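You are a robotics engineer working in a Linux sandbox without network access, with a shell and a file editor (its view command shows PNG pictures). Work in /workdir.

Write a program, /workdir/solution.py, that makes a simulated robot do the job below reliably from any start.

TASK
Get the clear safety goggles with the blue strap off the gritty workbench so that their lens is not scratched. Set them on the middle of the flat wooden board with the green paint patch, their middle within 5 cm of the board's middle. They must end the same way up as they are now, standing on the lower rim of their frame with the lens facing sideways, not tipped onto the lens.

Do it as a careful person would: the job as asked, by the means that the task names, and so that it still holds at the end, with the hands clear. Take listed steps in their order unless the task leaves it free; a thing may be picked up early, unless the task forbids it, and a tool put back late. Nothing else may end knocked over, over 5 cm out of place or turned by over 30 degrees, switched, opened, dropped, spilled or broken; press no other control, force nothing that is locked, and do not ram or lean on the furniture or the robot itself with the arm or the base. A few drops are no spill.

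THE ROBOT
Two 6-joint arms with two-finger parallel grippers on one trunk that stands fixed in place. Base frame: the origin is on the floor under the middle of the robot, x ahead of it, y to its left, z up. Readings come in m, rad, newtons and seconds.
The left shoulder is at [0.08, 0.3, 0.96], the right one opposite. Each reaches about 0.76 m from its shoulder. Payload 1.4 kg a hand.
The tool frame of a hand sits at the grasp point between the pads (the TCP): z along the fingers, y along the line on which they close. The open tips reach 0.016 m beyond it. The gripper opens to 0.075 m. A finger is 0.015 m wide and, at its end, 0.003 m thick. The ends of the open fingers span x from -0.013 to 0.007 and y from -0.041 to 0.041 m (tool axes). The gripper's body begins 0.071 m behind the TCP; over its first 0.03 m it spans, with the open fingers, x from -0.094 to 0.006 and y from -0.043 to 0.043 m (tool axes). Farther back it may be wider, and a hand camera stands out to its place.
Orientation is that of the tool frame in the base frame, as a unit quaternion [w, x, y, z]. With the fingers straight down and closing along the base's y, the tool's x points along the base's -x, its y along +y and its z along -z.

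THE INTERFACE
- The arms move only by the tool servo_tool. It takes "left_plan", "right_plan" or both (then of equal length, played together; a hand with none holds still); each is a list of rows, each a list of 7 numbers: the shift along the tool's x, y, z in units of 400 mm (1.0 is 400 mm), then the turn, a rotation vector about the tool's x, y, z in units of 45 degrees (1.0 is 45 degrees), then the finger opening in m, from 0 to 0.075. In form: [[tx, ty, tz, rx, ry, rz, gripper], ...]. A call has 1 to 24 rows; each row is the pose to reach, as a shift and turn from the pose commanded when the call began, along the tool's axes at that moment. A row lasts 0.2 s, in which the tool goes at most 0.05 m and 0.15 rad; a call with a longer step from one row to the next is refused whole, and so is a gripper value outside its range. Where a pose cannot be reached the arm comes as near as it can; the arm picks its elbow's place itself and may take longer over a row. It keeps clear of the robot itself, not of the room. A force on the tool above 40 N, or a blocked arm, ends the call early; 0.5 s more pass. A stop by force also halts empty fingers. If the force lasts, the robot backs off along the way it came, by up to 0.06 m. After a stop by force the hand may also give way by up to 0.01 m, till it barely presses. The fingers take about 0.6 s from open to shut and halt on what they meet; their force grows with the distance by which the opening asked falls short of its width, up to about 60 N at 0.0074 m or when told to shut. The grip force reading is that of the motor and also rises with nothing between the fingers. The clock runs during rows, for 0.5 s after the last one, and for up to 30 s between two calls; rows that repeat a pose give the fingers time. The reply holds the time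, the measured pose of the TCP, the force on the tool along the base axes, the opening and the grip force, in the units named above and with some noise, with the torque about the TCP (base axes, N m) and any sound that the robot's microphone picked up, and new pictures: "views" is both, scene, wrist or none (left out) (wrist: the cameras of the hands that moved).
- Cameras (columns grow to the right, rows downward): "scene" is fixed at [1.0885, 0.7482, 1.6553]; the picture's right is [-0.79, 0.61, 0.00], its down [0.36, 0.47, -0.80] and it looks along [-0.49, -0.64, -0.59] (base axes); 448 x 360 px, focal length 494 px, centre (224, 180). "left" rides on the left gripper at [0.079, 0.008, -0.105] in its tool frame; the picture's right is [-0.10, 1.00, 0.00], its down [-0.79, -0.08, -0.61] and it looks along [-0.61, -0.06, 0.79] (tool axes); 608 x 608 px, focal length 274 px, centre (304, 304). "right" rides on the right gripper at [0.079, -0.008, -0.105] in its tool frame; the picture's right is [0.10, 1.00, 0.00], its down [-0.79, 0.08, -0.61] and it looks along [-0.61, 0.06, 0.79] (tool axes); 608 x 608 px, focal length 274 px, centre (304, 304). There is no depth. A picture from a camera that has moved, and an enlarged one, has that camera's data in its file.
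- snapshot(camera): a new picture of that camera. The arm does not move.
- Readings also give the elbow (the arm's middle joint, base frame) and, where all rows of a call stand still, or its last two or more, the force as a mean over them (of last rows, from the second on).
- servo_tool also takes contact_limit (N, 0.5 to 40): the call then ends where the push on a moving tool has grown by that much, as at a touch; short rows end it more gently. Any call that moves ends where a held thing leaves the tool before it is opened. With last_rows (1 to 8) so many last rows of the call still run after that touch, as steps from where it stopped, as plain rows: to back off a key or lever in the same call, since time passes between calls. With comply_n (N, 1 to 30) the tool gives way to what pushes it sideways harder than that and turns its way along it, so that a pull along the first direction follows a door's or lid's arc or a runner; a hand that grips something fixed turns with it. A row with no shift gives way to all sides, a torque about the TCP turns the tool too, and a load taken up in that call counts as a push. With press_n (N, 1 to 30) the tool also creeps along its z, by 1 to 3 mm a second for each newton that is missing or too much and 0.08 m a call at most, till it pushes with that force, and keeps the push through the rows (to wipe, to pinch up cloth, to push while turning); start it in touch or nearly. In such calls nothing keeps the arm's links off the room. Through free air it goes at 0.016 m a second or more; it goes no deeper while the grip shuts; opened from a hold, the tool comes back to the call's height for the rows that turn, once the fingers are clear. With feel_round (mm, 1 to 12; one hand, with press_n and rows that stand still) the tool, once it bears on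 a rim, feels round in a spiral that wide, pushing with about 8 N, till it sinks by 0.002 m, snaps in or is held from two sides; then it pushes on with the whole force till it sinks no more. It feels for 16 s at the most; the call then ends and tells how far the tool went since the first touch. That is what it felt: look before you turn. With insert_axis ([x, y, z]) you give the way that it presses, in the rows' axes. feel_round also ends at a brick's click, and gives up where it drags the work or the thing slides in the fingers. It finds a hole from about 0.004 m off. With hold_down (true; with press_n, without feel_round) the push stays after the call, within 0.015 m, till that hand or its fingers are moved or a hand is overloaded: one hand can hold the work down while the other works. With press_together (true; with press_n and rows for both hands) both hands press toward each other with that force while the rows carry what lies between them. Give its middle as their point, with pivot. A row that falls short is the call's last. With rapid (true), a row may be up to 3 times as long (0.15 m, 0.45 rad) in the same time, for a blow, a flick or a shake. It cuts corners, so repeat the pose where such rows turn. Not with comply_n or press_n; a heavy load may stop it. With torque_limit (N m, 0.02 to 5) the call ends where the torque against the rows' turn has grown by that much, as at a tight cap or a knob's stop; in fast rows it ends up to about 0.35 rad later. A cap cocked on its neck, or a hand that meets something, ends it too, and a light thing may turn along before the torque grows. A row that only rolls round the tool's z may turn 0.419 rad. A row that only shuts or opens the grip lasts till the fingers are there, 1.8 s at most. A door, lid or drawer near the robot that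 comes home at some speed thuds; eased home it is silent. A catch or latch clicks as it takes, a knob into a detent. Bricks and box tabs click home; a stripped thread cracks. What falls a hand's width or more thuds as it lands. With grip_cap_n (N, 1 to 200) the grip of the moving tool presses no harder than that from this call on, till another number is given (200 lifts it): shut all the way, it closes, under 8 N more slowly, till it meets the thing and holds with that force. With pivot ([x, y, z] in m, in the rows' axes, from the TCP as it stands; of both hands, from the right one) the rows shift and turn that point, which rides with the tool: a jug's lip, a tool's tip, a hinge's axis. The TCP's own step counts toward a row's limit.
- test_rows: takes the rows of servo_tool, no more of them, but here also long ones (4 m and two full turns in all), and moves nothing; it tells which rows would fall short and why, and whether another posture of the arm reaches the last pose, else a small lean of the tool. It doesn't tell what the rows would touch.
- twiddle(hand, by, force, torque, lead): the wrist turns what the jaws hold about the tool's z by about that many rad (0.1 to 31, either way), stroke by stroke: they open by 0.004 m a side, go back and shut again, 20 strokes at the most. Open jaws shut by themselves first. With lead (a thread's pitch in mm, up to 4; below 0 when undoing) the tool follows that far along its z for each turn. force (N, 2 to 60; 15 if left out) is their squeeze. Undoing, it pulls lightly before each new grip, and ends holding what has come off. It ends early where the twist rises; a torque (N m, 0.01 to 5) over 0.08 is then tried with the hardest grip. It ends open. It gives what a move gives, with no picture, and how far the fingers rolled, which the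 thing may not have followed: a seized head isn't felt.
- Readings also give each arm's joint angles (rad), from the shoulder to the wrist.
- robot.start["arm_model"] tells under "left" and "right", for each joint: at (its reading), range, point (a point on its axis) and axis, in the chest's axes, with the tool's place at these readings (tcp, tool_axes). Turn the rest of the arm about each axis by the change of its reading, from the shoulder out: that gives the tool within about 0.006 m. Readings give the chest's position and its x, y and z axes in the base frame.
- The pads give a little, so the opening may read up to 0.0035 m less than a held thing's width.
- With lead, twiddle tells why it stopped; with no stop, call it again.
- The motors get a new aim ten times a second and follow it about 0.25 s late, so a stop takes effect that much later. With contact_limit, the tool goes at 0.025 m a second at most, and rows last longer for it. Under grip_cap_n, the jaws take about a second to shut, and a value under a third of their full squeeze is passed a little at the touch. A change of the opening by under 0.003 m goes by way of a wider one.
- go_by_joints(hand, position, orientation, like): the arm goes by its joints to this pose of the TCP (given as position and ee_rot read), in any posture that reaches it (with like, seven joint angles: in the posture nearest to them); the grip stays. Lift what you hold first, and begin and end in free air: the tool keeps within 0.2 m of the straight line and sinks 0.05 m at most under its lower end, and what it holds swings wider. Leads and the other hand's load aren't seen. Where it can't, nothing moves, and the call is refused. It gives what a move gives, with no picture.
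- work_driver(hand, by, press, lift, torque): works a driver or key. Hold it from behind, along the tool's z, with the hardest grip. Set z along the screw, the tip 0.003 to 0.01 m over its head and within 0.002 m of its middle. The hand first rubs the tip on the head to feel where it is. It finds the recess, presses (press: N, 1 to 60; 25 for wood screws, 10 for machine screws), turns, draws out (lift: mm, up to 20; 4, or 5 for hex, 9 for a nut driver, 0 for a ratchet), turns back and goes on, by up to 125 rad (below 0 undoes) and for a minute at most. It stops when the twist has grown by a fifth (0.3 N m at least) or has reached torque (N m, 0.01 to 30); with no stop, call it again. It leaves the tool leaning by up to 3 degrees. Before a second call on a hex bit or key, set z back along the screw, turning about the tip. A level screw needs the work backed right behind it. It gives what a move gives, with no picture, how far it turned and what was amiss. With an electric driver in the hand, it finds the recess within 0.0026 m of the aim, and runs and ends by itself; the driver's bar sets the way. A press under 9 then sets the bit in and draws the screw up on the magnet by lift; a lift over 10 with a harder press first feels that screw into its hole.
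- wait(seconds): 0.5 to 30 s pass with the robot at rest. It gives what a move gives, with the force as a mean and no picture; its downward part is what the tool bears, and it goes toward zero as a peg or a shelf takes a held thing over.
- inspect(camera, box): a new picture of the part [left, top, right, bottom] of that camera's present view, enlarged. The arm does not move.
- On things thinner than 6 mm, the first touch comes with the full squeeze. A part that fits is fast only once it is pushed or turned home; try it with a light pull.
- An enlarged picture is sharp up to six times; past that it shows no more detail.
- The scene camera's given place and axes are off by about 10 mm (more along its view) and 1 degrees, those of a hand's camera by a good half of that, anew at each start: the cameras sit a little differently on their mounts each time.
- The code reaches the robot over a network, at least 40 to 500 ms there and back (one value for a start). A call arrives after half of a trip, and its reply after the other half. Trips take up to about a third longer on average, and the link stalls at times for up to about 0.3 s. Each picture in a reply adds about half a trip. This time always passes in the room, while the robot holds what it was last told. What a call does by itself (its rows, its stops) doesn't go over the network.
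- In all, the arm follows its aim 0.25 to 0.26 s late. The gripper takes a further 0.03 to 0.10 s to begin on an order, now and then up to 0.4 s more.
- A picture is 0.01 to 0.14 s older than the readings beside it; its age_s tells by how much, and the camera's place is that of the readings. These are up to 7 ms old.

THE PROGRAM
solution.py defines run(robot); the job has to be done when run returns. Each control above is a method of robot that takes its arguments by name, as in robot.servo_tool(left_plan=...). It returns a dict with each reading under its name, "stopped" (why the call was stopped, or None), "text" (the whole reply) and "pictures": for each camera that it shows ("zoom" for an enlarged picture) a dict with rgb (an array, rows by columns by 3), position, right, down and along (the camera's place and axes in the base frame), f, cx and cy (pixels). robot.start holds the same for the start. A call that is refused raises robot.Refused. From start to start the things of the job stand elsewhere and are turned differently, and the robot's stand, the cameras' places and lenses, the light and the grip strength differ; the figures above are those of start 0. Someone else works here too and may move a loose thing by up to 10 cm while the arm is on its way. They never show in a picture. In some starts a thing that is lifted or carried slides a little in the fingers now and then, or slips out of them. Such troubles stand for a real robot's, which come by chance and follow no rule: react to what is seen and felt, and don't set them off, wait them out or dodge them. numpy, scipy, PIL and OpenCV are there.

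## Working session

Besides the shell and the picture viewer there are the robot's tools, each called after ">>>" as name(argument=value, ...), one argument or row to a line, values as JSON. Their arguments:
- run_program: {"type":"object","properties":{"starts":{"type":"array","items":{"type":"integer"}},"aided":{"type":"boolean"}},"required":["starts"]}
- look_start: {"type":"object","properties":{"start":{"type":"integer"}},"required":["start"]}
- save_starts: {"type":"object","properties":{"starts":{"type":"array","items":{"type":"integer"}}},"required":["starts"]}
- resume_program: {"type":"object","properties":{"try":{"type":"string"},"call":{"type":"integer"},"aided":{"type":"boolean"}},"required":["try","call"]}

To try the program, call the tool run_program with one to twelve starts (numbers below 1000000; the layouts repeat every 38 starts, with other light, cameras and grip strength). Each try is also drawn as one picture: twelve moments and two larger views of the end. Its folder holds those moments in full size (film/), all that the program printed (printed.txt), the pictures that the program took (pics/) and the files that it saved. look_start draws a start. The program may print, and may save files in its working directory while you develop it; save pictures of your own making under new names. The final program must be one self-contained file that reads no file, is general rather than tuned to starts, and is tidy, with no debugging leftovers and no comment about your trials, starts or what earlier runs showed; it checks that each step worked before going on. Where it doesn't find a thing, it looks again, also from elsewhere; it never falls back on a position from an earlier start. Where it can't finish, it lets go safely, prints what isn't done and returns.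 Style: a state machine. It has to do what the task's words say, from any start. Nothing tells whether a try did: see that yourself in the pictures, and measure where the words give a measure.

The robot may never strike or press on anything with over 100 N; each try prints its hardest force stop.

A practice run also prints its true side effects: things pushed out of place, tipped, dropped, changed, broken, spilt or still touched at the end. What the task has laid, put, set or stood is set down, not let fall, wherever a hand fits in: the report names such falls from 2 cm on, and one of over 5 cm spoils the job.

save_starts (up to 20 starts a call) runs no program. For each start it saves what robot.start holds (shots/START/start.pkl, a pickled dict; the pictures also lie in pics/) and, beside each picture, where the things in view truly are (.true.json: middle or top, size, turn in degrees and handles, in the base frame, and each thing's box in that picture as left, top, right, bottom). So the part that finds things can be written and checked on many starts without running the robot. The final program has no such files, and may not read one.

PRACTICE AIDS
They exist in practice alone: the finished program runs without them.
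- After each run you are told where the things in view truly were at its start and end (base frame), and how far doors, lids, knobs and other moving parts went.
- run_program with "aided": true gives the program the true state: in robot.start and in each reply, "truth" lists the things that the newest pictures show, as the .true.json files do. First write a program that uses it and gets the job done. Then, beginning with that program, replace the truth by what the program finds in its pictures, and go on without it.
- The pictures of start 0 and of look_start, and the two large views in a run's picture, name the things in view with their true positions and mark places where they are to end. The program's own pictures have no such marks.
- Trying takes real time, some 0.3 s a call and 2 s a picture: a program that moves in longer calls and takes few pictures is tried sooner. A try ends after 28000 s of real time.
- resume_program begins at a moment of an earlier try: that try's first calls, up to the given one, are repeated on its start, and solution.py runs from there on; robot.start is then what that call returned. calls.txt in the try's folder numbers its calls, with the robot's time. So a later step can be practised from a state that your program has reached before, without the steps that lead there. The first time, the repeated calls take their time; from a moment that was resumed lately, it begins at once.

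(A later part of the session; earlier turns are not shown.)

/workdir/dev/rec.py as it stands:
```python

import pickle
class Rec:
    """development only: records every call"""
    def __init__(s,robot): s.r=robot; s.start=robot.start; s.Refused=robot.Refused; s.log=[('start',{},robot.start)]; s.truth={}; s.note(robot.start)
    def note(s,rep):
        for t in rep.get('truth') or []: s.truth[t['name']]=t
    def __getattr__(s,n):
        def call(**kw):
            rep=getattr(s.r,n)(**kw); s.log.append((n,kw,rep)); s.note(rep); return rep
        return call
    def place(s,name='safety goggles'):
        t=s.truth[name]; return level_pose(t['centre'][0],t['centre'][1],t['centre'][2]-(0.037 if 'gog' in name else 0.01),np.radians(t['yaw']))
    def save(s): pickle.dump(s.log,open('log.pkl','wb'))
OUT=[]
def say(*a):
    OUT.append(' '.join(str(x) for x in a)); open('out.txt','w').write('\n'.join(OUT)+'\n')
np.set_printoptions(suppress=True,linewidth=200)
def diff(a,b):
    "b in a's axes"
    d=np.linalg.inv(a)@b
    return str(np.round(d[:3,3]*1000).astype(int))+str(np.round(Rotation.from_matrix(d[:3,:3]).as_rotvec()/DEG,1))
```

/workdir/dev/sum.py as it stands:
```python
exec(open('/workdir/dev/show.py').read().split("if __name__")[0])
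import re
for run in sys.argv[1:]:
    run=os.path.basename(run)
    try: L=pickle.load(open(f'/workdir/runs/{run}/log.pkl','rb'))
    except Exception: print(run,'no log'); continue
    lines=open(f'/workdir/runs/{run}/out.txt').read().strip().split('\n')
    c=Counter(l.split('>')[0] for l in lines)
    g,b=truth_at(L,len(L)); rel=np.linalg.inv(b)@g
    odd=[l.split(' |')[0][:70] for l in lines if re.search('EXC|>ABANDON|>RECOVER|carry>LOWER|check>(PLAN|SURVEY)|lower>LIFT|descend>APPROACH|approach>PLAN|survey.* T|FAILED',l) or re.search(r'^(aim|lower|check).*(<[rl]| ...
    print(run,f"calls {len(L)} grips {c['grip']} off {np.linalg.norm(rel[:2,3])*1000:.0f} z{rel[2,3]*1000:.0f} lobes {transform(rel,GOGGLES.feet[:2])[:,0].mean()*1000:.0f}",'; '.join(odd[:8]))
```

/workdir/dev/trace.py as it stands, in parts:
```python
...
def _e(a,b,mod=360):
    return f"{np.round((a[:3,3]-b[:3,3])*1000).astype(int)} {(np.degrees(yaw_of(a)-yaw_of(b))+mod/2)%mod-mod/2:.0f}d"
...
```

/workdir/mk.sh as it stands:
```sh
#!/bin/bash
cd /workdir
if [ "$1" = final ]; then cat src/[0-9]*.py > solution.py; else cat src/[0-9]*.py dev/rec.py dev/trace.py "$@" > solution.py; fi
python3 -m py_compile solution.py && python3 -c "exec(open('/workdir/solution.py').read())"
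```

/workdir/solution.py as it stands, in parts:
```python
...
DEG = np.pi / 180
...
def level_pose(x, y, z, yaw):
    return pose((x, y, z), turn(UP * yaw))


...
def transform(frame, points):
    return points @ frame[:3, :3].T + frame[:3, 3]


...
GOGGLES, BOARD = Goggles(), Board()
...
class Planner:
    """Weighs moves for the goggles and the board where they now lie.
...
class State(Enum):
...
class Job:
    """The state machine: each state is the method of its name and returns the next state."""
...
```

>>> run_program(
  starts=[41,43,56,72,200,201,202,203,204,205,206,207],
)

```text
start 41: the simulator could not run this start; take another

start 43: the simulator could not run this start; take another

start 56: the simulator could not run this start; take another

start 72: the simulator could not run this start; take another

start 200: the program ran to its end; ended at 108 s after 87 calls; force stops 0; side effects: none; picture: runs/018_start200/film.png
truly, at the start (base frame, m): safety goggles middle [0.551, -0.302, 0.897], turned -89.0 degrees; old painted board middle [0.569, 0.207, 0.87], turned 165.0 degrees; ash tool handle middle [0.413, 0.632, 0.896], turned -78.0 degrees; oak chisel middle [0.538, 0.616, 0.901], turned 21.0 degrees; stubby screwdriver middle [0.441, 0.668, 0.886], turned 97.0 degrees; tool tub middle [0.534, 0.65, 0.902], turned -90.0 degrees; oilstone middle [0.802, 0.18, 0.876], turned -90.0 degrees; weathered packer middle [0.45, 0.727, 0.874], turned 179.0 degrees; beech tool handle middle [0.446, 0.729, 0.9], turned -8.0 degrees; grey bolster middle [0.65, 0.664, 0.914], turned -99.0 degrees
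truly, at the end (base frame, m): safety goggles middle [0.544, 0.209, 0.917], turned 17.0 degrees; old painted board middle [0.569, 0.207, 0.87], turned 165.0 degrees; ash tool handle middle [0.413, 0.632, 0.896], turned -78.0 degrees; big screwdriver middle [0.505, 0.542, 0.896], turned -172.0 degrees; stubby screwdriver middle [0.441, 0.668, 0.886], turned 97.0 degrees; wide chisel middle [0.535, 0.596, 0.882], turned 178.0 degrees; small chisel middle [0.497, 0.62, 0.869], turned -178.0 degrees; oak chisel middle [0.538, 0.616, 0.901], turned 21.0 degrees; long-nose pliers middle [0.516, 0.67, 0.881], turned -146.0 degrees; striped screwdriver middle [0.407, 0.757, 0.93], turned 175.0 degrees; orange pliers middle [0.561, 0.644, 0.899], turned -155.0 degrees; beech tool handle middle [0.446, 0.729, 0.9], turned -8.0 degrees; tool tub middle [0.534, 0.65, 0.902], turned -90.0 degrees; weathered packer middle [0.45, 0.727, 0.874], turned 179.0 degrees; rusty bolster middle [0.562, 0.676, 0.906], turned 178.0 degrees; red screwdriver middle [0.464, 0.749, 0.881], turned 173.0 degrees
truly, parts that move: right screw turns from -1080 (shut) to 0 (open) degrees: 0 at the start, 0 to 0 on the way, 0 at the end; left screw turns from -1080 (shut) to 0 (open) degrees: -1080 at the start, -1080 to -1080 on the way, -1080 at the end; left screw thread slides from -8 (shut) to 0 (open) mm: -7.5 at the start, -7.5 to -7.5 on the way, -7.5 at the end; nail slides from 0 (shut) to 29 (open) mm: 0 at the start, 0 to 0 on the way, 0 at the end
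Done: the goggles stand on the middle of the board.

start 201: the program ran to its end; ended at 116 s after 86 calls; force stops 0; side effects: none; picture: runs/018_start201/film.png
truly, at the start (base frame, m): safety goggles middle [0.51, -0.077, 0.897], turned -159.0 degrees; old painted board middle [0.513, 0.221, 0.87], turned 11.0 degrees; big screwdriver middle [0.405, 0.542, 0.896], turned -172.0 degrees; wide chisel middle [0.435, 0.596, 0.882], turned 178.0 degrees; pine block middle [0.705, -0.335, 0.895], turned -90.0 degrees; oak chisel middle [0.438, 0.616, 0.901], turned 21.0 degrees; oilstone middle [0.702, 0.18, 0.876], turned -90.0 degrees; ash tool handle middle [0.313, 0.632, 0.896], turned -78.0 degrees; mortar lump middle [0.663, -0.515, 0.865], turned -40.0 degrees; orange pliers middle [0.461, 0.644, 0.899], turned -155.0 degrees; right screw middle [0.705, -0.135, 0.909], turned to 0.0 degrees (shut -1080.0, open 0.0); tool tub middle [0.434, 0.65, 0.902], turned -90.0 degrees; stubby screwdriver middle [0.341, 0.668, 0.886], turned 97.0 degrees; mortise chisel middle [0.51, 0.65, 0.888], turned -162.0 degrees; long-nose pliers middle [0.416, 0.67, 0.881], turned -146.0 degrees; beech block with a brass plate middle [0.705, -0.095, 0.883], turned -90.0 degrees
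truly, at the end (base frame, m): safety goggles middle [0.538, 0.226, 0.917], turned -140.0 degrees; old painted board middle [0.513, 0.221, 0.87], turned 11.0 degrees; ash tool handle middle [0.313, 0.632, 0.896], turned -78.0 degrees; big screwdriver middle [0.405, 0.542, 0.896], turned -172.0 degrees; wide chisel middle [0.435, 0.596, 0.882], turned 178.0 degrees; stubby screwdriver middle [0.341, 0.668, 0.886], turned 97.0 degrees; oak chisel middle [0.438, 0.616, 0.901], turned 21.0 degrees; broken chisel handle middle [0.388, 0.637, 0.877], turned -173.0 degrees; orange pliers middle [0.461, 0.644, 0.899], turned -155.0 degrees; orange pliers handle middle [0.444, 0.644, 0.898], turned to 0.0 degrees (shut 0.0, open 28.0); tool tub middle [0.434, 0.65, 0.902], turned -90.0 degrees; long-nose pliers middle [0.416, 0.67, 0.881], turned -146.0 degrees; long-nose pliers handle middle [0.402, 0.672, 0.879], turned to -0.0 degrees (shut 0.0, open 28.0); beech tool handle middle [0.346, 0.729, 0.9], turned -8.0 degrees; rusty bolster middle [0.462, 0.676, 0.906], turned 178.0 degrees; striped screwdriver middle [0.307, 0.757, 0.93], turned 175.0 degrees
truly, parts that move: right screw turns from -1080 (shut) to 0 (open) degrees: 0 at the start, 0 to 0 on the way, 0 at the end; orange pliers handle turns from 0 (shut) to 28 (open) degrees: 0 at the start, 0 to 0 on the way, 0 at the end; left screw turns from -1080 (shut) to 0 (open) degrees: -1080 at the start, -1080 to -1080 on the way, -1080 at the end; left screw thread slides from -8 (shut) to 0 (open) mm: -7.5 at the start, -7.5 to -7.5 on the way, -7.5 at the end; nail slides from 0 (shut) to 29 (open) mm: 0 at the start, 0 to 0 on the way, 0 at the end; long-nose pliers handle turns from 0 (shut) to 28 (open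) degrees: -0 at the start, -0 to -0 on the way, -0 at the end
Done: the goggles stand on the middle of the board.

start 202: the program ran to its end; ended at 54 s after 43 calls; force stops 0; side effects: none; picture: runs/018_start202/film.png
truly, at the start (base frame, m): safety goggles middle [0.432, -0.263, 0.897], turned -141.0 degrees; old painted board middle [0.473, 0.027, 0.87], turned -180.0 degrees; mortar lump middle [0.563, -0.515, 0.865], turned -40.0 degrees; pine block middle [0.605, -0.335, 0.895], turned -90.0 degrees; oilstone middle [0.602, 0.18, 0.876], turned -90.0 degrees; nail middle [0.605, -0.28, 0.946], slid to 0.0 (shut 0.0, open 0.029); wedge carton middle [0.671, 0.393, 0.918], turned -111.0 degrees; sanding block middle [0.695, -0.405, 0.875], turned -88.0 degrees; paring chisel middle [0.685, 0.16, 0.87], turned 84.0 degrees; mortar lump middle [0.564, -0.686, 0.865], turned 10.0 degrees; centre punch middle [0.698, -0.265, 0.865], turned -66.0 degrees; right screw middle [0.605, -0.135, 0.909], turned to 0.0 degrees (shut -1080.0, open 0.0); chalked brick middle [0.68, -0.62, 0.9], turned -90.0 degrees; brick cutting tray middle [0.68, -0.62, 0.882], turned -90.0 degrees; burred cold chisel middle [0.752, -0.35, 0.87], turned -95.0 degrees; beech block with a brass plate middle [0.605, -0.095, 0.883], turned -90.0 degrees
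truly, at the end (base frame, m): safety goggles middle [0.496, 0.025, 0.917], turned -150.0 degrees; old painted board middle [0.473, 0.027, 0.87], turned -180.0 degrees; mortar lump middle [0.563, -0.515, 0.865], turned -40.0 degrees; mortar lump middle [0.582, -0.453, 0.864], turned -90.0 degrees; pine block middle [0.605, -0.335, 0.895], turned -90.0 degrees; mortar lump middle [0.564, -0.686, 0.865], turned 10.0 degrees
truly, parts that move: nail slides from 0 (shut) to 29 (open) mm: 0 at the start, 0 to 0 on the way, 0 at the end; right screw turns from -1080 (shut) to 0 (open) degrees: 0 at the start, 0 to 0 on the way, 0 at the end; left screw turns from -1080 (shut) to 0 (open) degrees: -1080 at the start, -1080 to -1080 on the way, -1080 at the end; left screw thread slides from -8 (shut) to 0 (open) mm: -7.5 at the start, -7.5 to -7.5 on the way, -7.5 at the end; ultrasonic bath timer knob turns from 0 (shut) to 270 (open) degrees: 0 at the start, 0 to 0 on the way, 0 at the end
Done: the goggles stand on the middle of the board.

start 203: the program ran to its end; ended at 91 s after 52 calls; force stops 0; side effects: none; picture: runs/018_start203/film.png
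truly, at the start (base frame, m): safety goggles middle [0.453, -0.194, 0.897], turned 1.0 degrees; old painted board middle [0.493, 0.107, 0.87], turned 171.0 degrees; oilstone middle [0.652, 0.23, 0.876], turned -90.0 degrees; mortar lump middle [0.613, -0.465, 0.865], turned -40.0 degrees; paring chisel middle [0.735, 0.21, 0.87], turned 84.0 degrees; pine block middle [0.655, -0.285, 0.895], turned -90.0 degrees; wedge carton middle [0.721, 0.443, 0.918], turned -111.0 degrees; left screw thread middle [0.655, -0.005, 0.91], slid to -0.0075 (shut -0.008, open 0.0); left screw middle [0.655, -0.005, 0.917], turned to -1080.0 degrees (shut -1080.0, open 0.0); right screw middle [0.655, -0.085, 0.909], turned to 0.0 degrees (shut -1080.0, open 0.0); marked pine rail middle [0.815, 0.2, 0.88], turned -90.0 degrees; beech block with a brass plate middle [0.655, -0.045, 0.883], turned -90.0 degrees; sanding block middle [0.745, -0.355, 0.875], turned -88.0 degrees; oil can middle [0.5, -0.32, 0.533], turned 70.0 degrees; centre punch middle [0.748, -0.215, 0.865], turned -66.0 degrees
truly, at the end (base frame, m): safety goggles middle [0.473, 0.097, 0.917], turned 33.0 degrees; old painted board middle [0.493, 0.107, 0.87], turned 171.0 degrees; vice screw bar middle [0.278, -0.83, 0.906], turned to 0.0 degrees (shut 0.0, open 200.0); mortar lump middle [0.613, -0.465, 0.865], turned -40.0 degrees; vice jaw middle [0.353, -0.83, 0.93], slid to 0.0 (shut 0.0, open 0.08); mortar lump middle [0.632, -0.403, 0.864], turned -90.0 degrees
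truly, parts that move: left screw thread slides from -8 (shut) to 0 (open) mm: -7.5 at the start, -7.5 to -7.5 on the way, -7.5 at the end; left screw turns from -1080 (shut) to 0 (open) degrees: -1080 at the start, -1080 to -1080 on the way, -1080 at the end; right screw turns from -1080 (shut) to 0 (open) degrees: 0 at the start, 0 to 0 on the way, 0 at the end; vice jaw slides from 0 (shut) to 80 (open) mm: 0 at the start, 0 to 0 on the way, 0 at the end; nail slides from 0 (shut) to 29 (open) mm: 0 at the start, 0 to 0 on the way, 0 at the end; vice screw bar turns from 0 (shut) to 200 (open) degrees: 0 at the start, 0 to 0 on the way, 0 at the end
Done: the goggles stand on the middle of the board.

start 204: the program ran to its end; ended at 64 s after 49 calls; force stops 0; side effects: none; picture: runs/018_start204/film.png
truly, at the start (base frame, m): safety goggles middle [0.531, -0.193, 0.897], turned 33.0 degrees; old painted board middle [0.533, 0.166, 0.87], turned 14.0 degrees; oilstone middle [0.702, 0.28, 0.876], turned -90.0 degrees; pine block middle [0.705, -0.235, 0.895], turned -90.0 degrees; nail middle [0.705, -0.18, 0.946], slid to 0.0 (shut 0.0, open 0.029); mortar lump middle [0.664, -0.586, 0.865], turned 10.0 degrees; sanding block middle [0.795, -0.305, 0.875], turned -88.0 degrees; left screw thread middle [0.705, 0.045, 0.91], slid to -0.0075 (shut -0.008, open 0.0); left screw middle [0.705, 0.045, 0.917], turned to -1080.0 degrees (shut -1080.0, open 0.0); right screw middle [0.705, -0.035, 0.909], turned to 0.0 degrees (shut -1080.0, open 0.0); wedge carton middle [0.771, 0.493, 0.918], turned -111.0 degrees; beech block with a brass plate middle [0.705, 0.005, 0.883], turned -90.0 degrees; oil can middle [0.55, -0.27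, 0.533], turned 70.0 degrees; chalked brick middle [0.78, -0.52, 0.9], turned -90.0 degrees; brick cutting tray middle [0.78, -0.52, 0.882], turned -90.0 degrees
truly, at the end (base frame, m): safety goggles middle [0.511, 0.152, 0.917], turned 145.0 degrees; old painted board middle [0.533, 0.166, 0.87], turned 14.0 degrees
truly, parts that move: nail slides from 0 (shut) to 29 (open) mm: 0 at the start, 0 to 0 on the way, 0 at the end; left screw thread slides from -8 (shut) to 0 (open) mm: -7.5 at the start, -7.5 to -7.5 on the way, -7.5 at the end; left screw turns from -1080 (shut) to 0 (open) degrees: -1080 at the start, -1080 to -1080 on the way, -1080 at the end; right screw turns from -1080 (shut) to 0 (open) degrees: 0 at the start, 0 to 0 on the way, 0 at the end; ultrasonic bath timer knob turns from 0 (shut) to 270 (open) degrees: 0 at the start, 0 to 0 on the way, 0 at the end
Done: the goggles stand on the middle of the board.

start 205: the program ran to its end; ended at 59 s after 46 calls; force stops 0; side effects: none; picture: runs/018_start205/film.png
truly, at the start (base frame, m): safety goggles middle [0.418, -0.139, 0.897], turned 14.0 degrees; old painted board middle [0.383, 0.132, 0.87], turned 136.0 degrees; pine block middle [0.605, -0.285, 0.895], turned -90.0 degrees; oilstone middle [0.602, 0.23, 0.876], turned -90.0 degrees; mortar lump middle [0.563, -0.465, 0.865], turned -40.0 degrees; paring chisel middle [0.685, 0.21, 0.87], turned 84.0 degrees; right screw middle [0.605, -0.085, 0.909], turned to 0.0 degrees (shut -1080.0, open 0.0); wedge carton middle [0.671, 0.443, 0.918], turned -111.0 degrees; beech block with a brass plate middle [0.605, -0.045, 0.883], turned -90.0 degrees; left screw thread middle [0.605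, -0.005, 0.91], slid to -0.0075 (shut -0.008, open 0.0); left screw middle [0.605, -0.005, 0.917], turned to -1080.0 degrees (shut -1080.0, open 0.0); marked pine rail middle [0.765, 0.2, 0.88], turned -90.0 degrees; chalked brick middle [0.68, -0.57, 0.9], turned -90.0 degrees; brick cutting tray middle [0.68, -0.57, 0.882], turned -90.0 degrees; steel flat bar middle [0.705, -0.045, 0.865], turned -90.0 degrees
truly, at the end (base frame, m): safety goggles middle [0.367, 0.151, 0.917], turned 97.0 degrees; old painted board middle [0.383, 0.132, 0.87], turned 136.0 degrees; tool tub middle [0.334, 0.7, 0.902], turned -90.0 degrees; mortar lump middle [0.563, -0.465, 0.865], turned -40.0 degrees; mortar lump middle [0.582, -0.403, 0.864], turned -90.0 degrees; pine block middle [0.605, -0.285, 0.895], turned -90.0 degrees; oilstone middle [0.602, 0.23, 0.876], turned -90.0 degrees; mortar lump middle [0.564, -0.636, 0.865], turned 10.0 degrees
truly, parts that move: right screw turns from -1080 (shut) to 0 (open) degrees: 0 at the start, 0 to 0 on the way, 0 at the end; left screw thread slides from -8 (shut) to 0 (open) mm: -7.5 at the start, -7.5 to -7.5 on the way, -7.5 at the end; left screw turns from -1080 (shut) to 0 (open) degrees: -1080 at the start, -1080 to -1080 on the way, -1080 at the end; nail slides from 0 (shut) to 29 (open) mm: 0 at the start, 0 to 0 on the way, 0 at the end
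Done: the goggles stand on the middle of the board.

start 206: the program ran to its end; ended at 75 s after 52 calls; force stops 0; side effects: none; picture: runs/018_start206/film.png
truly, at the start (base frame, m): safety goggles middle [0.425, -0.14, 0.897], turned 58.0 degrees; old painted board middle [0.504, 0.126, 0.87], turned 174.0 degrees; oilstone middle [0.652, 0.28, 0.876], turned -90.0 degrees; pine block middle [0.655, -0.235, 0.895], turned -90.0 degrees; paring chisel middle [0.735, 0.26, 0.87], turned 84.0 degrees; big screwdriver middle [0.355, 0.642, 0.896], turned -172.0 degrees; left screw thread middle [0.655, 0.045, 0.91], slid to -0.0075 (shut -0.008, open 0.0); left screw middle [0.655, 0.045, 0.917], turned to -1080.0 degrees (shut -1080.0, open 0.0); right screw middle [0.655, -0.035, 0.909], turned to 0.0 degrees (shut -1080.0, open 0.0); wedge carton middle [0.721, 0.493, 0.918], turned -111.0 degrees; beech block with a brass plate middle [0.655, 0.005, 0.883], turned -90.0 degrees; chalked brick middle [0.73, -0.52, 0.9], turned -90.0 degrees; brick cutting tray middle [0.73, -0.52, 0.882], turned -90.0 degrees; wide chisel middle [0.385, 0.696, 0.882], turned 178.0 degrees; burred cold chisel middle [0.802, -0.25, 0.87], turned -95.0 degrees; oak chisel middle [0.388, 0.716, 0.901], turned 21.0 degrees
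truly, at the end (base frame, m): safety goggles middle [0.486, 0.129, 0.917], turned 143.0 degrees; old painted board middle [0.504, 0.126, 0.87], turned 174.0 degrees; big screwdriver middle [0.355, 0.642, 0.896], turned -172.0 degrees; wide chisel middle [0.385, 0.696, 0.882], turned 178.0 degrees; ash tool handle middle [0.263, 0.732, 0.896], turned -78.0 degrees; oak chisel middle [0.388, 0.716, 0.901], turned 21.0 degrees; dark chisel middle [0.233, 0.763, 0.871], turned -85.0 degrees; stubby screwdriver middle [0.291, 0.768, 0.886], turned 97.0 degrees; orange pliers middle [0.411, 0.744, 0.899], turned -155.0 degrees; tool tub middle [0.384, 0.75, 0.902], turned -90.0 degrees; long-nose pliers middle [0.366, 0.77, 0.881], turned -146.0 degrees; rusty bolster middle [0.412, 0.776, 0.906], turned 178.0 degrees; mortise chisel middle [0.46, 0.75, 0.888], turned -162.0 degrees; mortar lump middle [0.613, -0.415, 0.865], turned -40.0 degrees; narrow chisel middle [0.388, 0.8, 0.88], turned -178.0 degrees; beech tool handle middle [0.296, 0.829, 0.9], turned -8.0 degrees
truly, parts that move: left screw thread slides from -8 (shut) to 0 (open) mm: -7.5 at the start, -7.5 to -7.5 on the way, -7.5 at the end; left screw turns from -1080 (shut) to 0 (open) degrees: -1080 at the start, -1080 to -1080 on the way, -1080 at the end; right screw turns from -1080 (shut) to 0 (open) degrees: 0 at the start, 0 to 0 on the way, 0 at the end; vice screw bar turns from 0 (shut) to 200 (open) degrees: 0 at the start, 0 to 0 on the way, 0 at the end; vice jaw slides from 0 (shut) to 80 (open) mm: 0 at the start, 0 to 0 on the way, 0 at the end; nail slides from 0 (shut) to 29 (open) mm: 0 at the start, 0 to 0 on the way, 0 at the end
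Done: the goggles stand on the middle of the board.

start 207: the program ran to its end; ended at 98 s after 70 calls; force stops 0; side effects: none; picture: runs/018_start207/film.png
truly, at the start (base frame, m): safety goggles middle [0.478, -0.189, 0.897], turned 10.0 degrees; old painted board middle [0.481, 0.059, 0.87], turned 3.0 degrees; oilstone middle [0.652, 0.23, 0.876], turned -90.0 degrees; paring chisel middle [0.735, 0.21, 0.87], turned 84.0 degrees; pine block middle [0.655, -0.285, 0.895], turned -90.0 degrees; wedge carton middle [0.721, 0.443, 0.918], turned -111.0 degrees; left screw thread middle [0.655, -0.005, 0.91], slid to -0.0075 (shut -0.008, open 0.0); left screw middle [0.655, -0.005, 0.917], turned to -1080.0 degrees (shut -1080.0, open 0.0); right screw middle [0.655, -0.085, 0.909], turned to 0.0 degrees (shut -1080.0, open 0.0); marked pine rail middle [0.815, 0.2, 0.88], turned -90.0 degrees; beech block with a brass plate middle [0.655, -0.045, 0.883], turned -90.0 degrees; oil can middle [0.5, -0.32, 0.533], turned 70.0 degrees
truly, at the end (base frame, m): safety goggles middle [0.463, 0.062, 0.917], turned 35.0 degrees; old painted board middle [0.481, 0.059, 0.87], turned 3.0 degrees; mortar lump middle [0.613, -0.465, 0.865], turned -40.0 degrees
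truly, parts that move: left screw thread slides from -8 (shut) to 0 (open) mm: -7.5 at the start, -7.5 to -7.5 on the way, -7.5 at the end; left screw turns from -1080 (shut) to 0 (open) degrees: -1080 at the start, -1080 to -1080 on the way, -1080 at the end; right screw turns from -1080 (shut) to 0 (open) degrees: 0 at the start, 0 to 0 on the way, 0 at the end; nail slides from 0 (shut) to 29 (open) mm: 0 at the start, 0 to 0 on the way, 0 at the end
Done: the goggles stand on the middle of the board.
```

View /workdir/runs/018_start200/film.png

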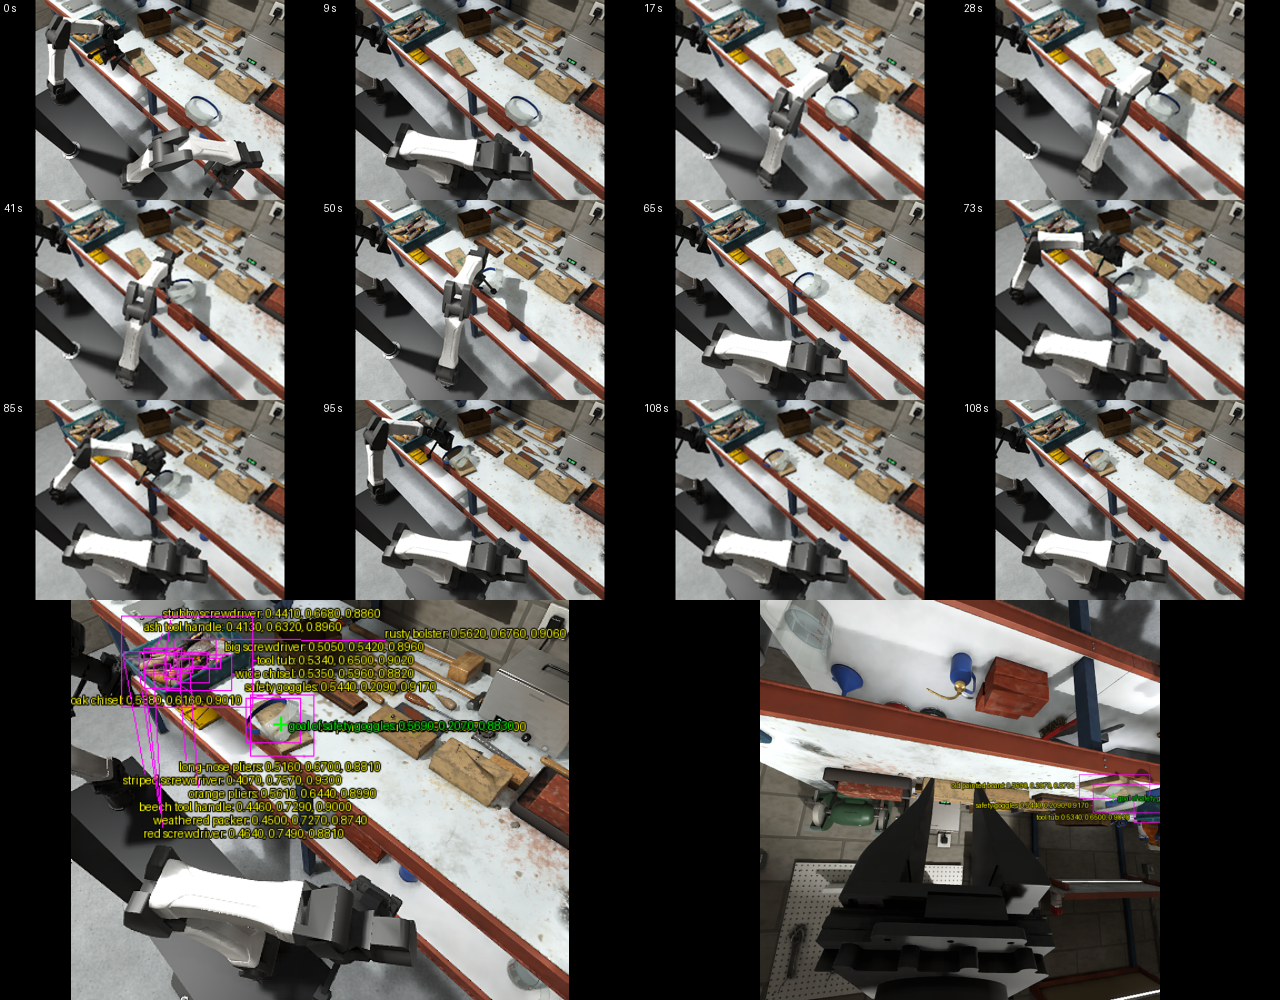

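```bash
cd /workdir; ls runs/018_start200 runs/018_start200/film; for s in 200 201 202 203 204 205 206 207; do echo "$s: $(grep -c 'left the tool' runs/018_start$s/calls.txt) $(cat runs/018_start$s/printed.txt | tr '\n' '|')"; done; head -12 runs/018_start200/calls.txt | cut -c1-220
```

```text
runs/018_start200:
calls.txt
film
film.png
pics
printed.txt
solution.py

runs/018_start200/film:
00_0s.png
01_9s.png
02_17s.png
03_28s.png
04_41s.png
05_50s.png
06_65s.png
07_73s.png
08_85s.png
09_95s.png
10_108s.png
11_108s.png
200: 0 Done: the goggles stand on the middle of the board.|
201: 0 Done: the goggles stand on the middle of the board.|
202: 0 Done: the goggles stand on the middle of the board.|
203: 0 Done: the goggles stand on the middle of the board.|
204: 0 Done: the goggles stand on the middle of the board.|
205: 0 Done: the goggles stand on the middle of the board.|
206: 0 Done: the goggles stand on the middle of the board.|
207: 0 Done: the goggles stand on the middle of the board.|
1 2.4 s servo_tool
2 4.2 s servo_tool
3 6.7 s servo_tool
4 8.7 s servo_tool
5 8.7 s snapshot
6 9.6 s inspect
7 10.4 s snapshot
8 11.9 s inspect
9 17.0 s servo_tool
10 17.0 s snapshot
11 19.3 s servo_tool
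12 19.4 s snapshot
```

```bash
cd /workdir && cp solution.py dev/final_v1.py && python3 dev/sum.py runs/013* runs/015* runs/016* runs/017* | cut -c1-70
cat > dev/margin.py <<'E'

# development only: sets the goggles down at chosen poses on the board
TRIALS=[(0,0),(0,12),(0,-17),(0,22),(15,0),(15,-8),(30,0),(30,8)]
_orig=Planner.places_on_board
_CUR=[0,0]
def _forced(self,offsets,cost):
    if cost<1: return _orig(self,offsets,cost)
    P=[];C=[]
    for sg in (1,-1):
        for h in (0,np.pi):
            local=level_pose(0,0,BOARD.THICK,sg*_CUR[0]*DEG+h)
            want=-transform(local,GOGGLES.feet[:2])[:,0].mean()
            local[0,3]=_CUR[1]*0.001*(np.sign(want) if _CUR[0] else 1)
            P.append(self.board@local);C.append(0)
    return np.array(P),np.array(C)
Planner.places_on_board=_forced
def run(robot):
    global _R
    _R=robot=Rec(robot)
    job=Job(robot)
    oc=Job.check
    todo=list(TRIALS); _CUR[:]=todo.pop(0); res=[]
    def check(self):
        r=oc(self)
        self.robot.snapshot(camera='scene')
        rel=np.linalg.inv(robot.place('old painted board'))@robot.place()
        f=transform(rel,GOGGLES.feet[:2])[:,0]*1000
        say('RESULT',_CUR,_e(rel,np.eye(4),180),'tilt',robot.truth['safety goggles']['tilt'],'feet',np.round(f),r.name)
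        if not todo: return State.DONE
        _CUR[:]=todo.pop(0); self.visits.clear(); self.rounds=1
        return State.PLAN
    Job.check=check
    try: job.run()
    finally: robot.save(); pickle.dump(_FITS,open('fits.pkl','wb'))
E
./mk.sh dev/margin.py
```

```text
013_start12 calls 45 grips 1 off 17 z20 lobes 2 
013_start14 calls 53 grips 1 off 33 z20 lobes 4 
013_start15 calls 48 grips 1 off 25 z20 lobes 5 
013_start19 calls 68 grips 2 off 22 z20 lobes 1 lift>EXC stopped in ro
013_start20 calls 82 grips 2 off 27 z20 lobes -6 
013_start22 calls 523 grips 4 off 21 z20 lobes 1 descend>APPROACH c13 
013_start24 calls 49 grips 1 off 14 z20 lobes 12 aim>LOWER c36 g0.87 b
013_start25 calls 81 grips 2 off 17 z20 lobes -3 approach>PLAN c10 g1.
013_start8 calls 85 grips 2 off 21 z20 lobes 0 lower>RELEASE c78 h0/0 
013_start9 calls 44 grips 1 off 23 z20 lobes 1 
015_start26 calls 135 grips 2 off 26 z20 lobes 5 aim>ABANDON c38 b- g-
015_start28 calls 121 grips 1 off 24 z20 lobes 3 lower>LIFT c45 h0/0 b
015_start29 calls 57 grips 1 off 15 z20 lobes 5 lower>RELEASE c42 h0/0
015_start30 calls 90 grips 2 off 25 z20 lobes 5 check>DONE c88 g1.00 b
016_start31 calls 74 grips 2 off 19 z20 lobes -1 
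016_start32 calls 106 grips 3 off 24 z20 lobes 4 carry>LOWER c56 ; low
016_start33 calls 57 grips 1 off 17 z20 lobes -3 survey>PLAN c16 T0.46
016_start35 calls 103 grips 3 off 21 z20 lobes 2 carry>ABANDON c29 
017_start101 calls 51 grips 1 off 17 z20 lobes -4 
017_start102 calls 75 grips 2 off 17 z20 lobes -6 approach>PLAN c10 g1
017_start103 calls 54 grips 1 off 27 z20 lobes 0 
017_start104 calls 111 grips 3 off 9 z20 lobes 15 carry>RECOVER c61 ; 
017_start105 calls 42 grips 1 off 21 z20 lobes -0 
017_start106 calls 76 grips 2 off 22 z20 lobes 1 
017_start107 calls 54 grips 1 off 15 z20 lobes -12 
017_start108 calls 148 grips 4 off 19 z20 lobes -2 lift>EXC stopped in
017_start109 calls 49 grips 1 off 22 z20 lobes -1 
017_start111 calls 98 grips 3 off 20 z20 lobes -3 carry>EXC stopped in
017_start112 calls 40 grips 1 off 21 z20 lobes 2 
017_start113 calls 85 grips 2 off 18 z20 lobes -2 
```

>>> run_program(
  starts=[207,202],
  aided=true,
)

```text
start 207: the program ran to its end; ended at 361 s after 288 calls; force stops 0; side effects: none; picture: runs/019_start207/film.png
truly, at the start (base frame, m): safety goggles middle [0.478, -0.189, 0.897], turned 10.0 degrees; old painted board middle [0.481, 0.059, 0.87], turned 3.0 degrees; oilstone middle [0.652, 0.23, 0.876], turned -90.0 degrees; paring chisel middle [0.735, 0.21, 0.87], turned 84.0 degrees; pine block middle [0.655, -0.285, 0.895], turned -90.0 degrees; wedge carton middle [0.721, 0.443, 0.918], turned -111.0 degrees; left screw thread middle [0.655, -0.005, 0.91], slid to -0.0075 (shut -0.008, open 0.0); left screw middle [0.655, -0.005, 0.917], turned to -1080.0 degrees (shut -1080.0, open 0.0); right screw middle [0.655, -0.085, 0.909], turned to 0.0 degrees (shut -1080.0, open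 0.0); marked pine rail middle [0.815, 0.2, 0.88], turned -90.0 degrees; beech block with a brass plate middle [0.655, -0.045, 0.883], turned -90.0 degrees; oil can middle [0.5, -0.32, 0.533], turned 70.0 degrees
truly, at the end (base frame, m): safety goggles middle [0.493, 0.065, 0.917], turned -26.0 degrees; old painted board middle [0.482, 0.059, 0.87], turned 3.0 degrees; tool tub middle [0.384, 0.7, 0.902], turned -90.0 degrees; mortar lump middle [0.613, -0.465, 0.865], turned -40.0 degrees; mortar lump middle [0.632, -0.403, 0.864], turned -90.0 degrees
truly, parts that move: left screw thread slides from -8 (shut) to 0 (open) mm: -7.5 at the start, -7.5 to -7.5 on the way, -7.5 at the end; left screw turns from -1080 (shut) to 0 (open) degrees: -1080 at the start, -1080 to -1080 on the way, -1080 at the end; right screw turns from -1080 (shut) to 0 (open) degrees: 0 at the start, 0 to 0 on the way, 0 at the end; nail slides from 0 (shut) to 29 (open) mm: 0 at the start, 0 to 0 on the way, 0 at the end; vice jaw slides from 0 (shut) to 80 (open) mm: 0 at the start, 0 to 0 on the way, 0 at the end
CARRY was cut short: stopped in row 1 (left hand): the held thing left the tool; the commanded pose is now the measured one
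Done: the goggles stand on the middle of the board.

start 202: the program ran to its end; ended at 287 s after 250 calls; force stops 0; side effects: none; picture: runs/019_start202/film.png
truly, at the start (base frame, m): safety goggles middle [0.432, -0.263, 0.897], turned -141.0 degrees; old painted board middle [0.473, 0.027, 0.87], turned -180.0 degrees; mortar lump middle [0.563, -0.515, 0.865], turned -40.0 degrees; pine block middle [0.605, -0.335, 0.895], turned -90.0 degrees; oilstone middle [0.602, 0.18, 0.876], turned -90.0 degrees; nail middle [0.605, -0.28, 0.946], slid to 0.0 (shut 0.0, open 0.029); wedge carton middle [0.671, 0.393, 0.918], turned -111.0 degrees; sanding block middle [0.695, -0.405, 0.875], turned -88.0 degrees; paring chisel middle [0.685, 0.16, 0.87], turned 84.0 degrees; mortar lump middle [0.564, -0.686, 0.865], turned 10.0 degrees; centre punch middle [0.698, -0.265, 0.865], turned -66.0 degrees; right screw middle [0.605, -0.135, 0.909], turned to 0.0 degrees (shut -1080.0, open 0.0); chalked brick middle [0.68, -0.62, 0.9], turned -90.0 degrees; brick cutting tray middle [0.68, -0.62, 0.882], turned -90.0 degrees; burred cold chisel middle [0.752, -0.35, 0.87], turned -95.0 degrees; beech block with a brass plate middle [0.605, -0.095, 0.883], turned -90.0 degrees
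truly, at the end (base frame, m): safety goggles middle [0.467, 0.025, 0.917], turned 151.0 degrees; old painted board middle [0.476, 0.026, 0.87], turned 179.0 degrees; mortar lump middle [0.563, -0.515, 0.865], turned -40.0 degrees; mortar lump middle [0.582, -0.453, 0.864], turned -90.0 degrees; pine block middle [0.605, -0.335, 0.895], turned -90.0 degrees; nail middle [0.605, -0.28, 0.946], slid to 0.0 (shut 0.0, open 0.029)
truly, parts that move: nail slides from 0 (shut) to 29 (open) mm: 0 at the start, 0 to 0 on the way, 0 at the end; right screw turns from -1080 (shut) to 0 (open) degrees: 0 at the start, 0 to 0 on the way, 0 at the end; left screw turns from -1080 (shut) to 0 (open) degrees: -1080 at the start, -1080 to -1080 on the way, -1080 at the end; ultrasonic bath power button slides from 0 (shut) to 2 (open) mm: -0 at the start, -0 to -0 on the way, -0 at the end; left screw thread slides from -8 (shut) to 0 (open) mm: -7.5 at the start, -7.5 to -7.5 on the way, -7.5 at the end
CARRY was cut short: stopped in row 6 (right hand): the held thing left the tool; the commanded pose is now the measured one
CARRY was cut short: stopped in row 1 (left hand): the held thing left the tool; the commanded pose is now the measured one
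LIFT was cut short: stopped in row 2 (right hand): the held thing left the tool; the commanded pose is now the measured one
Done: the goggles stand on the middle of the board.
```

```bash
cd /workdir && grep -h -E "RESULT|^lower" runs/019_start207/out.txt runs/019_start202/out.txt | sed -e 's/lower>\([A-Z]*\).*| g/  lower>\1 g/' | cut -c1-150
```

```text
  lower>RELEASE g[ -1 -16   3] -4d t1/0 z20 rel[-22  38  20] 33d lobes-0
RESULT [0, 0] [-22  38  20] 33d tilt 0 feet [-36.  36.] DONE
  lower>RELEASE g[  6 -21  -3] -1d t1/2 z22 rel[18  6 22] 2d lobes20
RESULT [0, 12] [18  6 20] 2d tilt 3 feet [-23.  63.] DONE
  lower>RELEASE g[-13  -7   2] 0d t1/2 z20 rel[-19  -1  20] 1d lobes-18
RESULT [0, -17] [-42  -7  17] -11d tilt 15 feet [-92.  -8.] PLAN
RESULT [0, 22] [-42  -7  17] -11d tilt 15 feet [-92.  -8.] PLAN
  lower>RELEASE g[  3 -20  -4] -2d t1/1 z21 rel[ 2  4 21] 15d lobes13
RESULT [15, 0] [ 2  4 20] 15d tilt 1 feet [-29.  54.] DONE
RESULT [15, -8] [40  6 18] 19d tilt 16 feet [13. 94.] PLAN
  lower>RELEASE g[  2 -20  -4] -1d t1/1 z25 rel[ 4  3 25] -29d lobes-15
RESULT [30, 0] [ 3  3 20] -30d tilt 1 feet [-54.  20.] DONE
  lower>RELEASE g[  3 -20  -1] -1d t1/1 z21 rel[12  4 21] -29d lobes-7
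RESULT [30, 8] [11  5 20] -29d tilt 1 feet [-46.  30.] DONE
  lower>RELEASE g[ -5 -10   1] 0d t0/0 z21 rel[ 0  1 21] 1d lobes1
RESULT [0, 0] [ 0  1 20] 1d tilt 1 feet [-42.  44.] DONE
RESULT [0, 12] [-1 13 20] 4d tilt 1 feet [-41.  45.] DONE
  lower>RELEASE g[ -5 -12   0] 0d t1/1 z22 rel[17  1 22] 0d lobes17
RESULT [0, -17] [41 -5 17] 12d tilt 15 feet [ 7. 91.] DONE
RESULT [0, 22] [41 -5 17] 12d tilt 15 feet [ 7. 91.] PLAN
  lower>RELEASE g[-3  0 -6] -1d t1/1 z25 rel[-1  3 25] -13d lobes-10
RESULT [15, 0] [-1  3 20] -13d tilt 1 feet [-52.  32.] DONE
RESULT [15, -8] [-13   2  19] -16d tilt 4 feet [-65.  17.] DONE
  lower>RELEASE g[ -5 -12   0] -1d t3/2 z22 rel[-1  2 22] -33d lobes-23
RESULT [30, 0] [-1  2 20] -32d tilt 1 feet [-59.  14.] DONE
  lower>RELEASE g[-4 -6 -1] -1d t0/1 z22 rel[ 8  2 22] -29d lobes-11
RESULT [30, 8] [ 9  1 20] -28d tilt 1 feet [-48.  28.] DONE
```

```bash
cd /workdir && grep -B6 -A8 "RESULT \[0, -17\]" runs/019_start202/out.txt | cut -c1-190; echo; grep -B4 -A12 "RESULT \[0, -17\]" runs/019_start207/out.txt | cut -c1-190;  echo; grep -B8 -A3 "RESULT \[15, -8\]" runs/019_start207/out.txt | cut -c1-190
```

```text
lift>CARRY c100 h0/2 | g[ -6 -11  -1] -0d t2/3 z34
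carry>AIM c103 h0/0 | g[-7 -7  0] 1d t0/1 z37
aim>LOWER c105 g0.98 b1.00*0.9 <s 0.98 [-1 -2  0] -1d t1/1> | g[ -5 -11   0] -0d t1/1 z37 err[-0.6 -0.6 -1.2]
lower>RELEASE c111 h0/0 g0.98 b1.00 <s 0.98 [-1 -2  0] -0d t1/1> | g[ -5 -12   0] 0d t1/1 z22 rel[17  1 22] 0d lobes17
release>CHECK c113  | g[ 19 -18   3] -12d t0/15 z17
check>DONE c116 g0.55 b1.00 <s 0.57 [-16   3   3] -13d t1/15> | g[ 11 -16   3] -13d t1/15 z17 rel[41 -5 17] 12d lobes49
RESULT [0, -17] [41 -5 17] 12d tilt 15 feet [ 7. 91.] DONE
plan>APPROACH c117  | right a38aw l26 e0.20 w0.19 [22  0 20] 0d
approach>ABANDON c119 g- | g[ 11 -16   3] -13d t1/15 z17 err[-0.9 -0.5 -1. ]
abandon>SURVEY c120  | g[ 11 -16   3] -13d t1/15 z17
survey>CHECK c125 T0.87 | g[  3  -7 -14] -1d t15/15 z17 b[ -5 -10   0] 0d
check>PLAN c127 g0.99 b1.00 <s 0.99 [ -5  11 -14] -4d t13/15> | g[  0 -23 -14] -3d t13/15 z17 rel[41 -5 17] 12d lobes49
RESULT [0, 22] [41 -5 17] 12d tilt 15 feet [ 7. 91.] PLAN
plan>APPROACH c128  | right a-38to l26 e0.20 w0.19 [ 0  0 20] -15d
approach>DESCEND c130 g1.00 | g[ 10 -18  -2] -0d t16/15 z17 err[-1.3 -0.6 -0.9]

aim>LOWER c117 g0.97 b0.99*0.9 <s 0.97 [1 0 2] -1d t1/2> | g[-14  -7   2] -1d t1/2 z35 err[-2.6  2.1  2.4]
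lower>RELEASE c122 h0/0 g0.98 b1.00*0.9 <s 0.98 [ 3 -1  2] 0d t1/2> | g[-13  -7   2] 0d t1/2 z20 rel[-19  -1  20] 1d lobes-18
release>CHECK c124  | g[10  0  3] 12d t0/15 z17
check>PLAN c142 g- g0.69 b0.81*0.9 <r 0.56 [-15  -2   3] 28d t2/15> g0.94 b- g0.56 b- g0.96 b- | g[ 3 -9  3] 27d t2/15 z17 rel[-42  -7  17] -11d lobes-50
RESULT [0, -17] [-42  -7  17] -11d tilt 15 feet [-92.  -8.] PLAN
plan>APPROACH c143  | left a-38aw l18 e0.20 w0.20 [22  0 20] 0d
approach>ABANDON c145 g- | g[ 3 -9  3] 27d t2/15 z17 err[-1.9  2.3  3.2]
abandon>SURVEY c146  | g[ 3 -9  3] 27d t2/15 z17
survey>CHECK c151 T0.86 | g[  5 -21 -15] 2d t15/15 z17 b[ -9 -10   0] -0d
check>PLAN c153 g0.98 b0.96 <s 0.97 [  0   8 -15] -0d t14/15> | g[-14   0 -15] -0d t14/15 z17 rel[-42  -7  17] -11d lobes-50
RESULT [0, 22] [-42  -7  17] -11d tilt 15 feet [-92.  -8.] PLAN
plan>APPROACH c154  | left a38to l18 e0.20 w0.20 [ 0  0 20] 15d
approach>DESCEND c156 g1.00 | g[ 3 -4  0] 2d t18/15 z17 err[-1.4  2.5  2.9]
descend>GRIP c162 g0.97 g0.94 g0.97 | g[ 0 -4  2] -1d t16/15 z17
grip>LIFT c164 h2/3 | g[-1 -2  3] -3d t16/15 z17
lift>CARRY c167 h2/2 | g[-9 -7 -3] -3d t2/1 z36
carry>AIM c171 h1/0 | g[-10  -6  -3] -3d t1/1 z41

grip>LIFT c196 h1/3 | g[  0 -20  -1] -3d t0/1 z21
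lift>CARRY c200 h1/1 | g[  2 -20  -1] -2d t1/1 z34
carry>AIM c203 h1/0 | g[  2 -19  -1] -2d t0/1 z39
aim>CARRY c205 g0.94 b0.99*0.9 <s 0.94 [-1 -5 -2] -0d t1/1> | g[  0 -17  -2] -0d t1/1 z39 err[-3.7  0.6  5.7]
carry>EXC stopped in row 1 (left hand): the held thing left the tool; the comman c207  | g[-45 -13  19] -2d t1/16 z18
recover>SURVEY c209  | g[-45 -13  19] -2d t1/16 z18
survey>CHECK c214 T0.82 | g[-12 -18 -16] -1d t16/16 z18 b[-11 -10   0] 0d
check>PLAN c216 g0.89 b1.00 <s 0.88 [-20   7 -16] -2d t16/16> | g[-34  -1 -16] -1d t16/16 z18 rel[40  6 18] 19d lobes53
RESULT [15, -8] [40  6 18] 19d tilt 16 feet [13. 94.] PLAN
plan>APPROACH c217  | left a-13aw l40 e0.20 w0.13 [ 0  0 20] -30d
approach>APPROACH c219 g1.00 | g[-13 -11  -1] 2d t15/16 z18 err[-2.8  1.5  5.4]
approach>DESCEND c221 g1.00 | g[-14 -13   0] 2d t15/16 z18 err[-2.7  1.5  5.4]
```

```bash
cd /workdir && grep -h "^check" runs/01[3-9]*/out.txt | grep -o "<[srl] [0-9.]* [^>]*>" | sed -e 's/\[[^]]*\]//' | awk '{print $2,$1,$4}' | sort | tr '\n' ';' ; echo; grep -h "^check" runs/01[3-9]*/out.txt | wc -l
```

```text
0.56 <r t2/15>;0.57 <s t1/15>;0.77 <s t0/0>;0.85 <r t0/0>;0.88 <s t16/16>;0.91 <s t1/0>;0.95 <s t1/1>;0.95 <s t1/1>;0.95 <s t1/1>;0.95 <s t2/0>;0.95 <s t2/4>;0.96 <s t0/0>;0.96 <s t4/9>;0.97 <s t0/0>;0.97 <s t1/0>;0.97 <s t1/0>;0.97 <s t1/1>;0.97 <s t1/1>;0.97 <s t1/1>;0.97 <s t14/15>;0.98 <s t0/0>;0.98 <s t0/0>;0.98 <s t0/1>;0.98 <s t1/0>;0.98 <s t1/0>;0.98 <s t1/0>;0.98 <s t1/1>;0.98 <s t1/1>;0.98 <s t1/1>;0.99 <r t4/1>;0.99 <s t0/0>;0.99 <s t0/0>;0.99 <s t0/1>;0.99 <s t1/0>;0.99 <s t1/0>;0.99 <s t1/0>;0.99 <s t1/0>;0.99 <s t1/1>;0.99 <s t1/1>;0.99 <s t1/1>;0.99 <s t1/1>;0.99 <s t13/15>;0.99 <s t2/0>;0.99 <s t3/3>;1.00 <l t1/0>;1.00 <l t1/1>;1.00 <r t0/0>;1.00 <r t0/1>;1.00 <r t1/0>;1.00 <r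 t1/0>;1.00 <r t1/0>;1.00 <r t1/0>;1.00 <r t2/0>;
52
```

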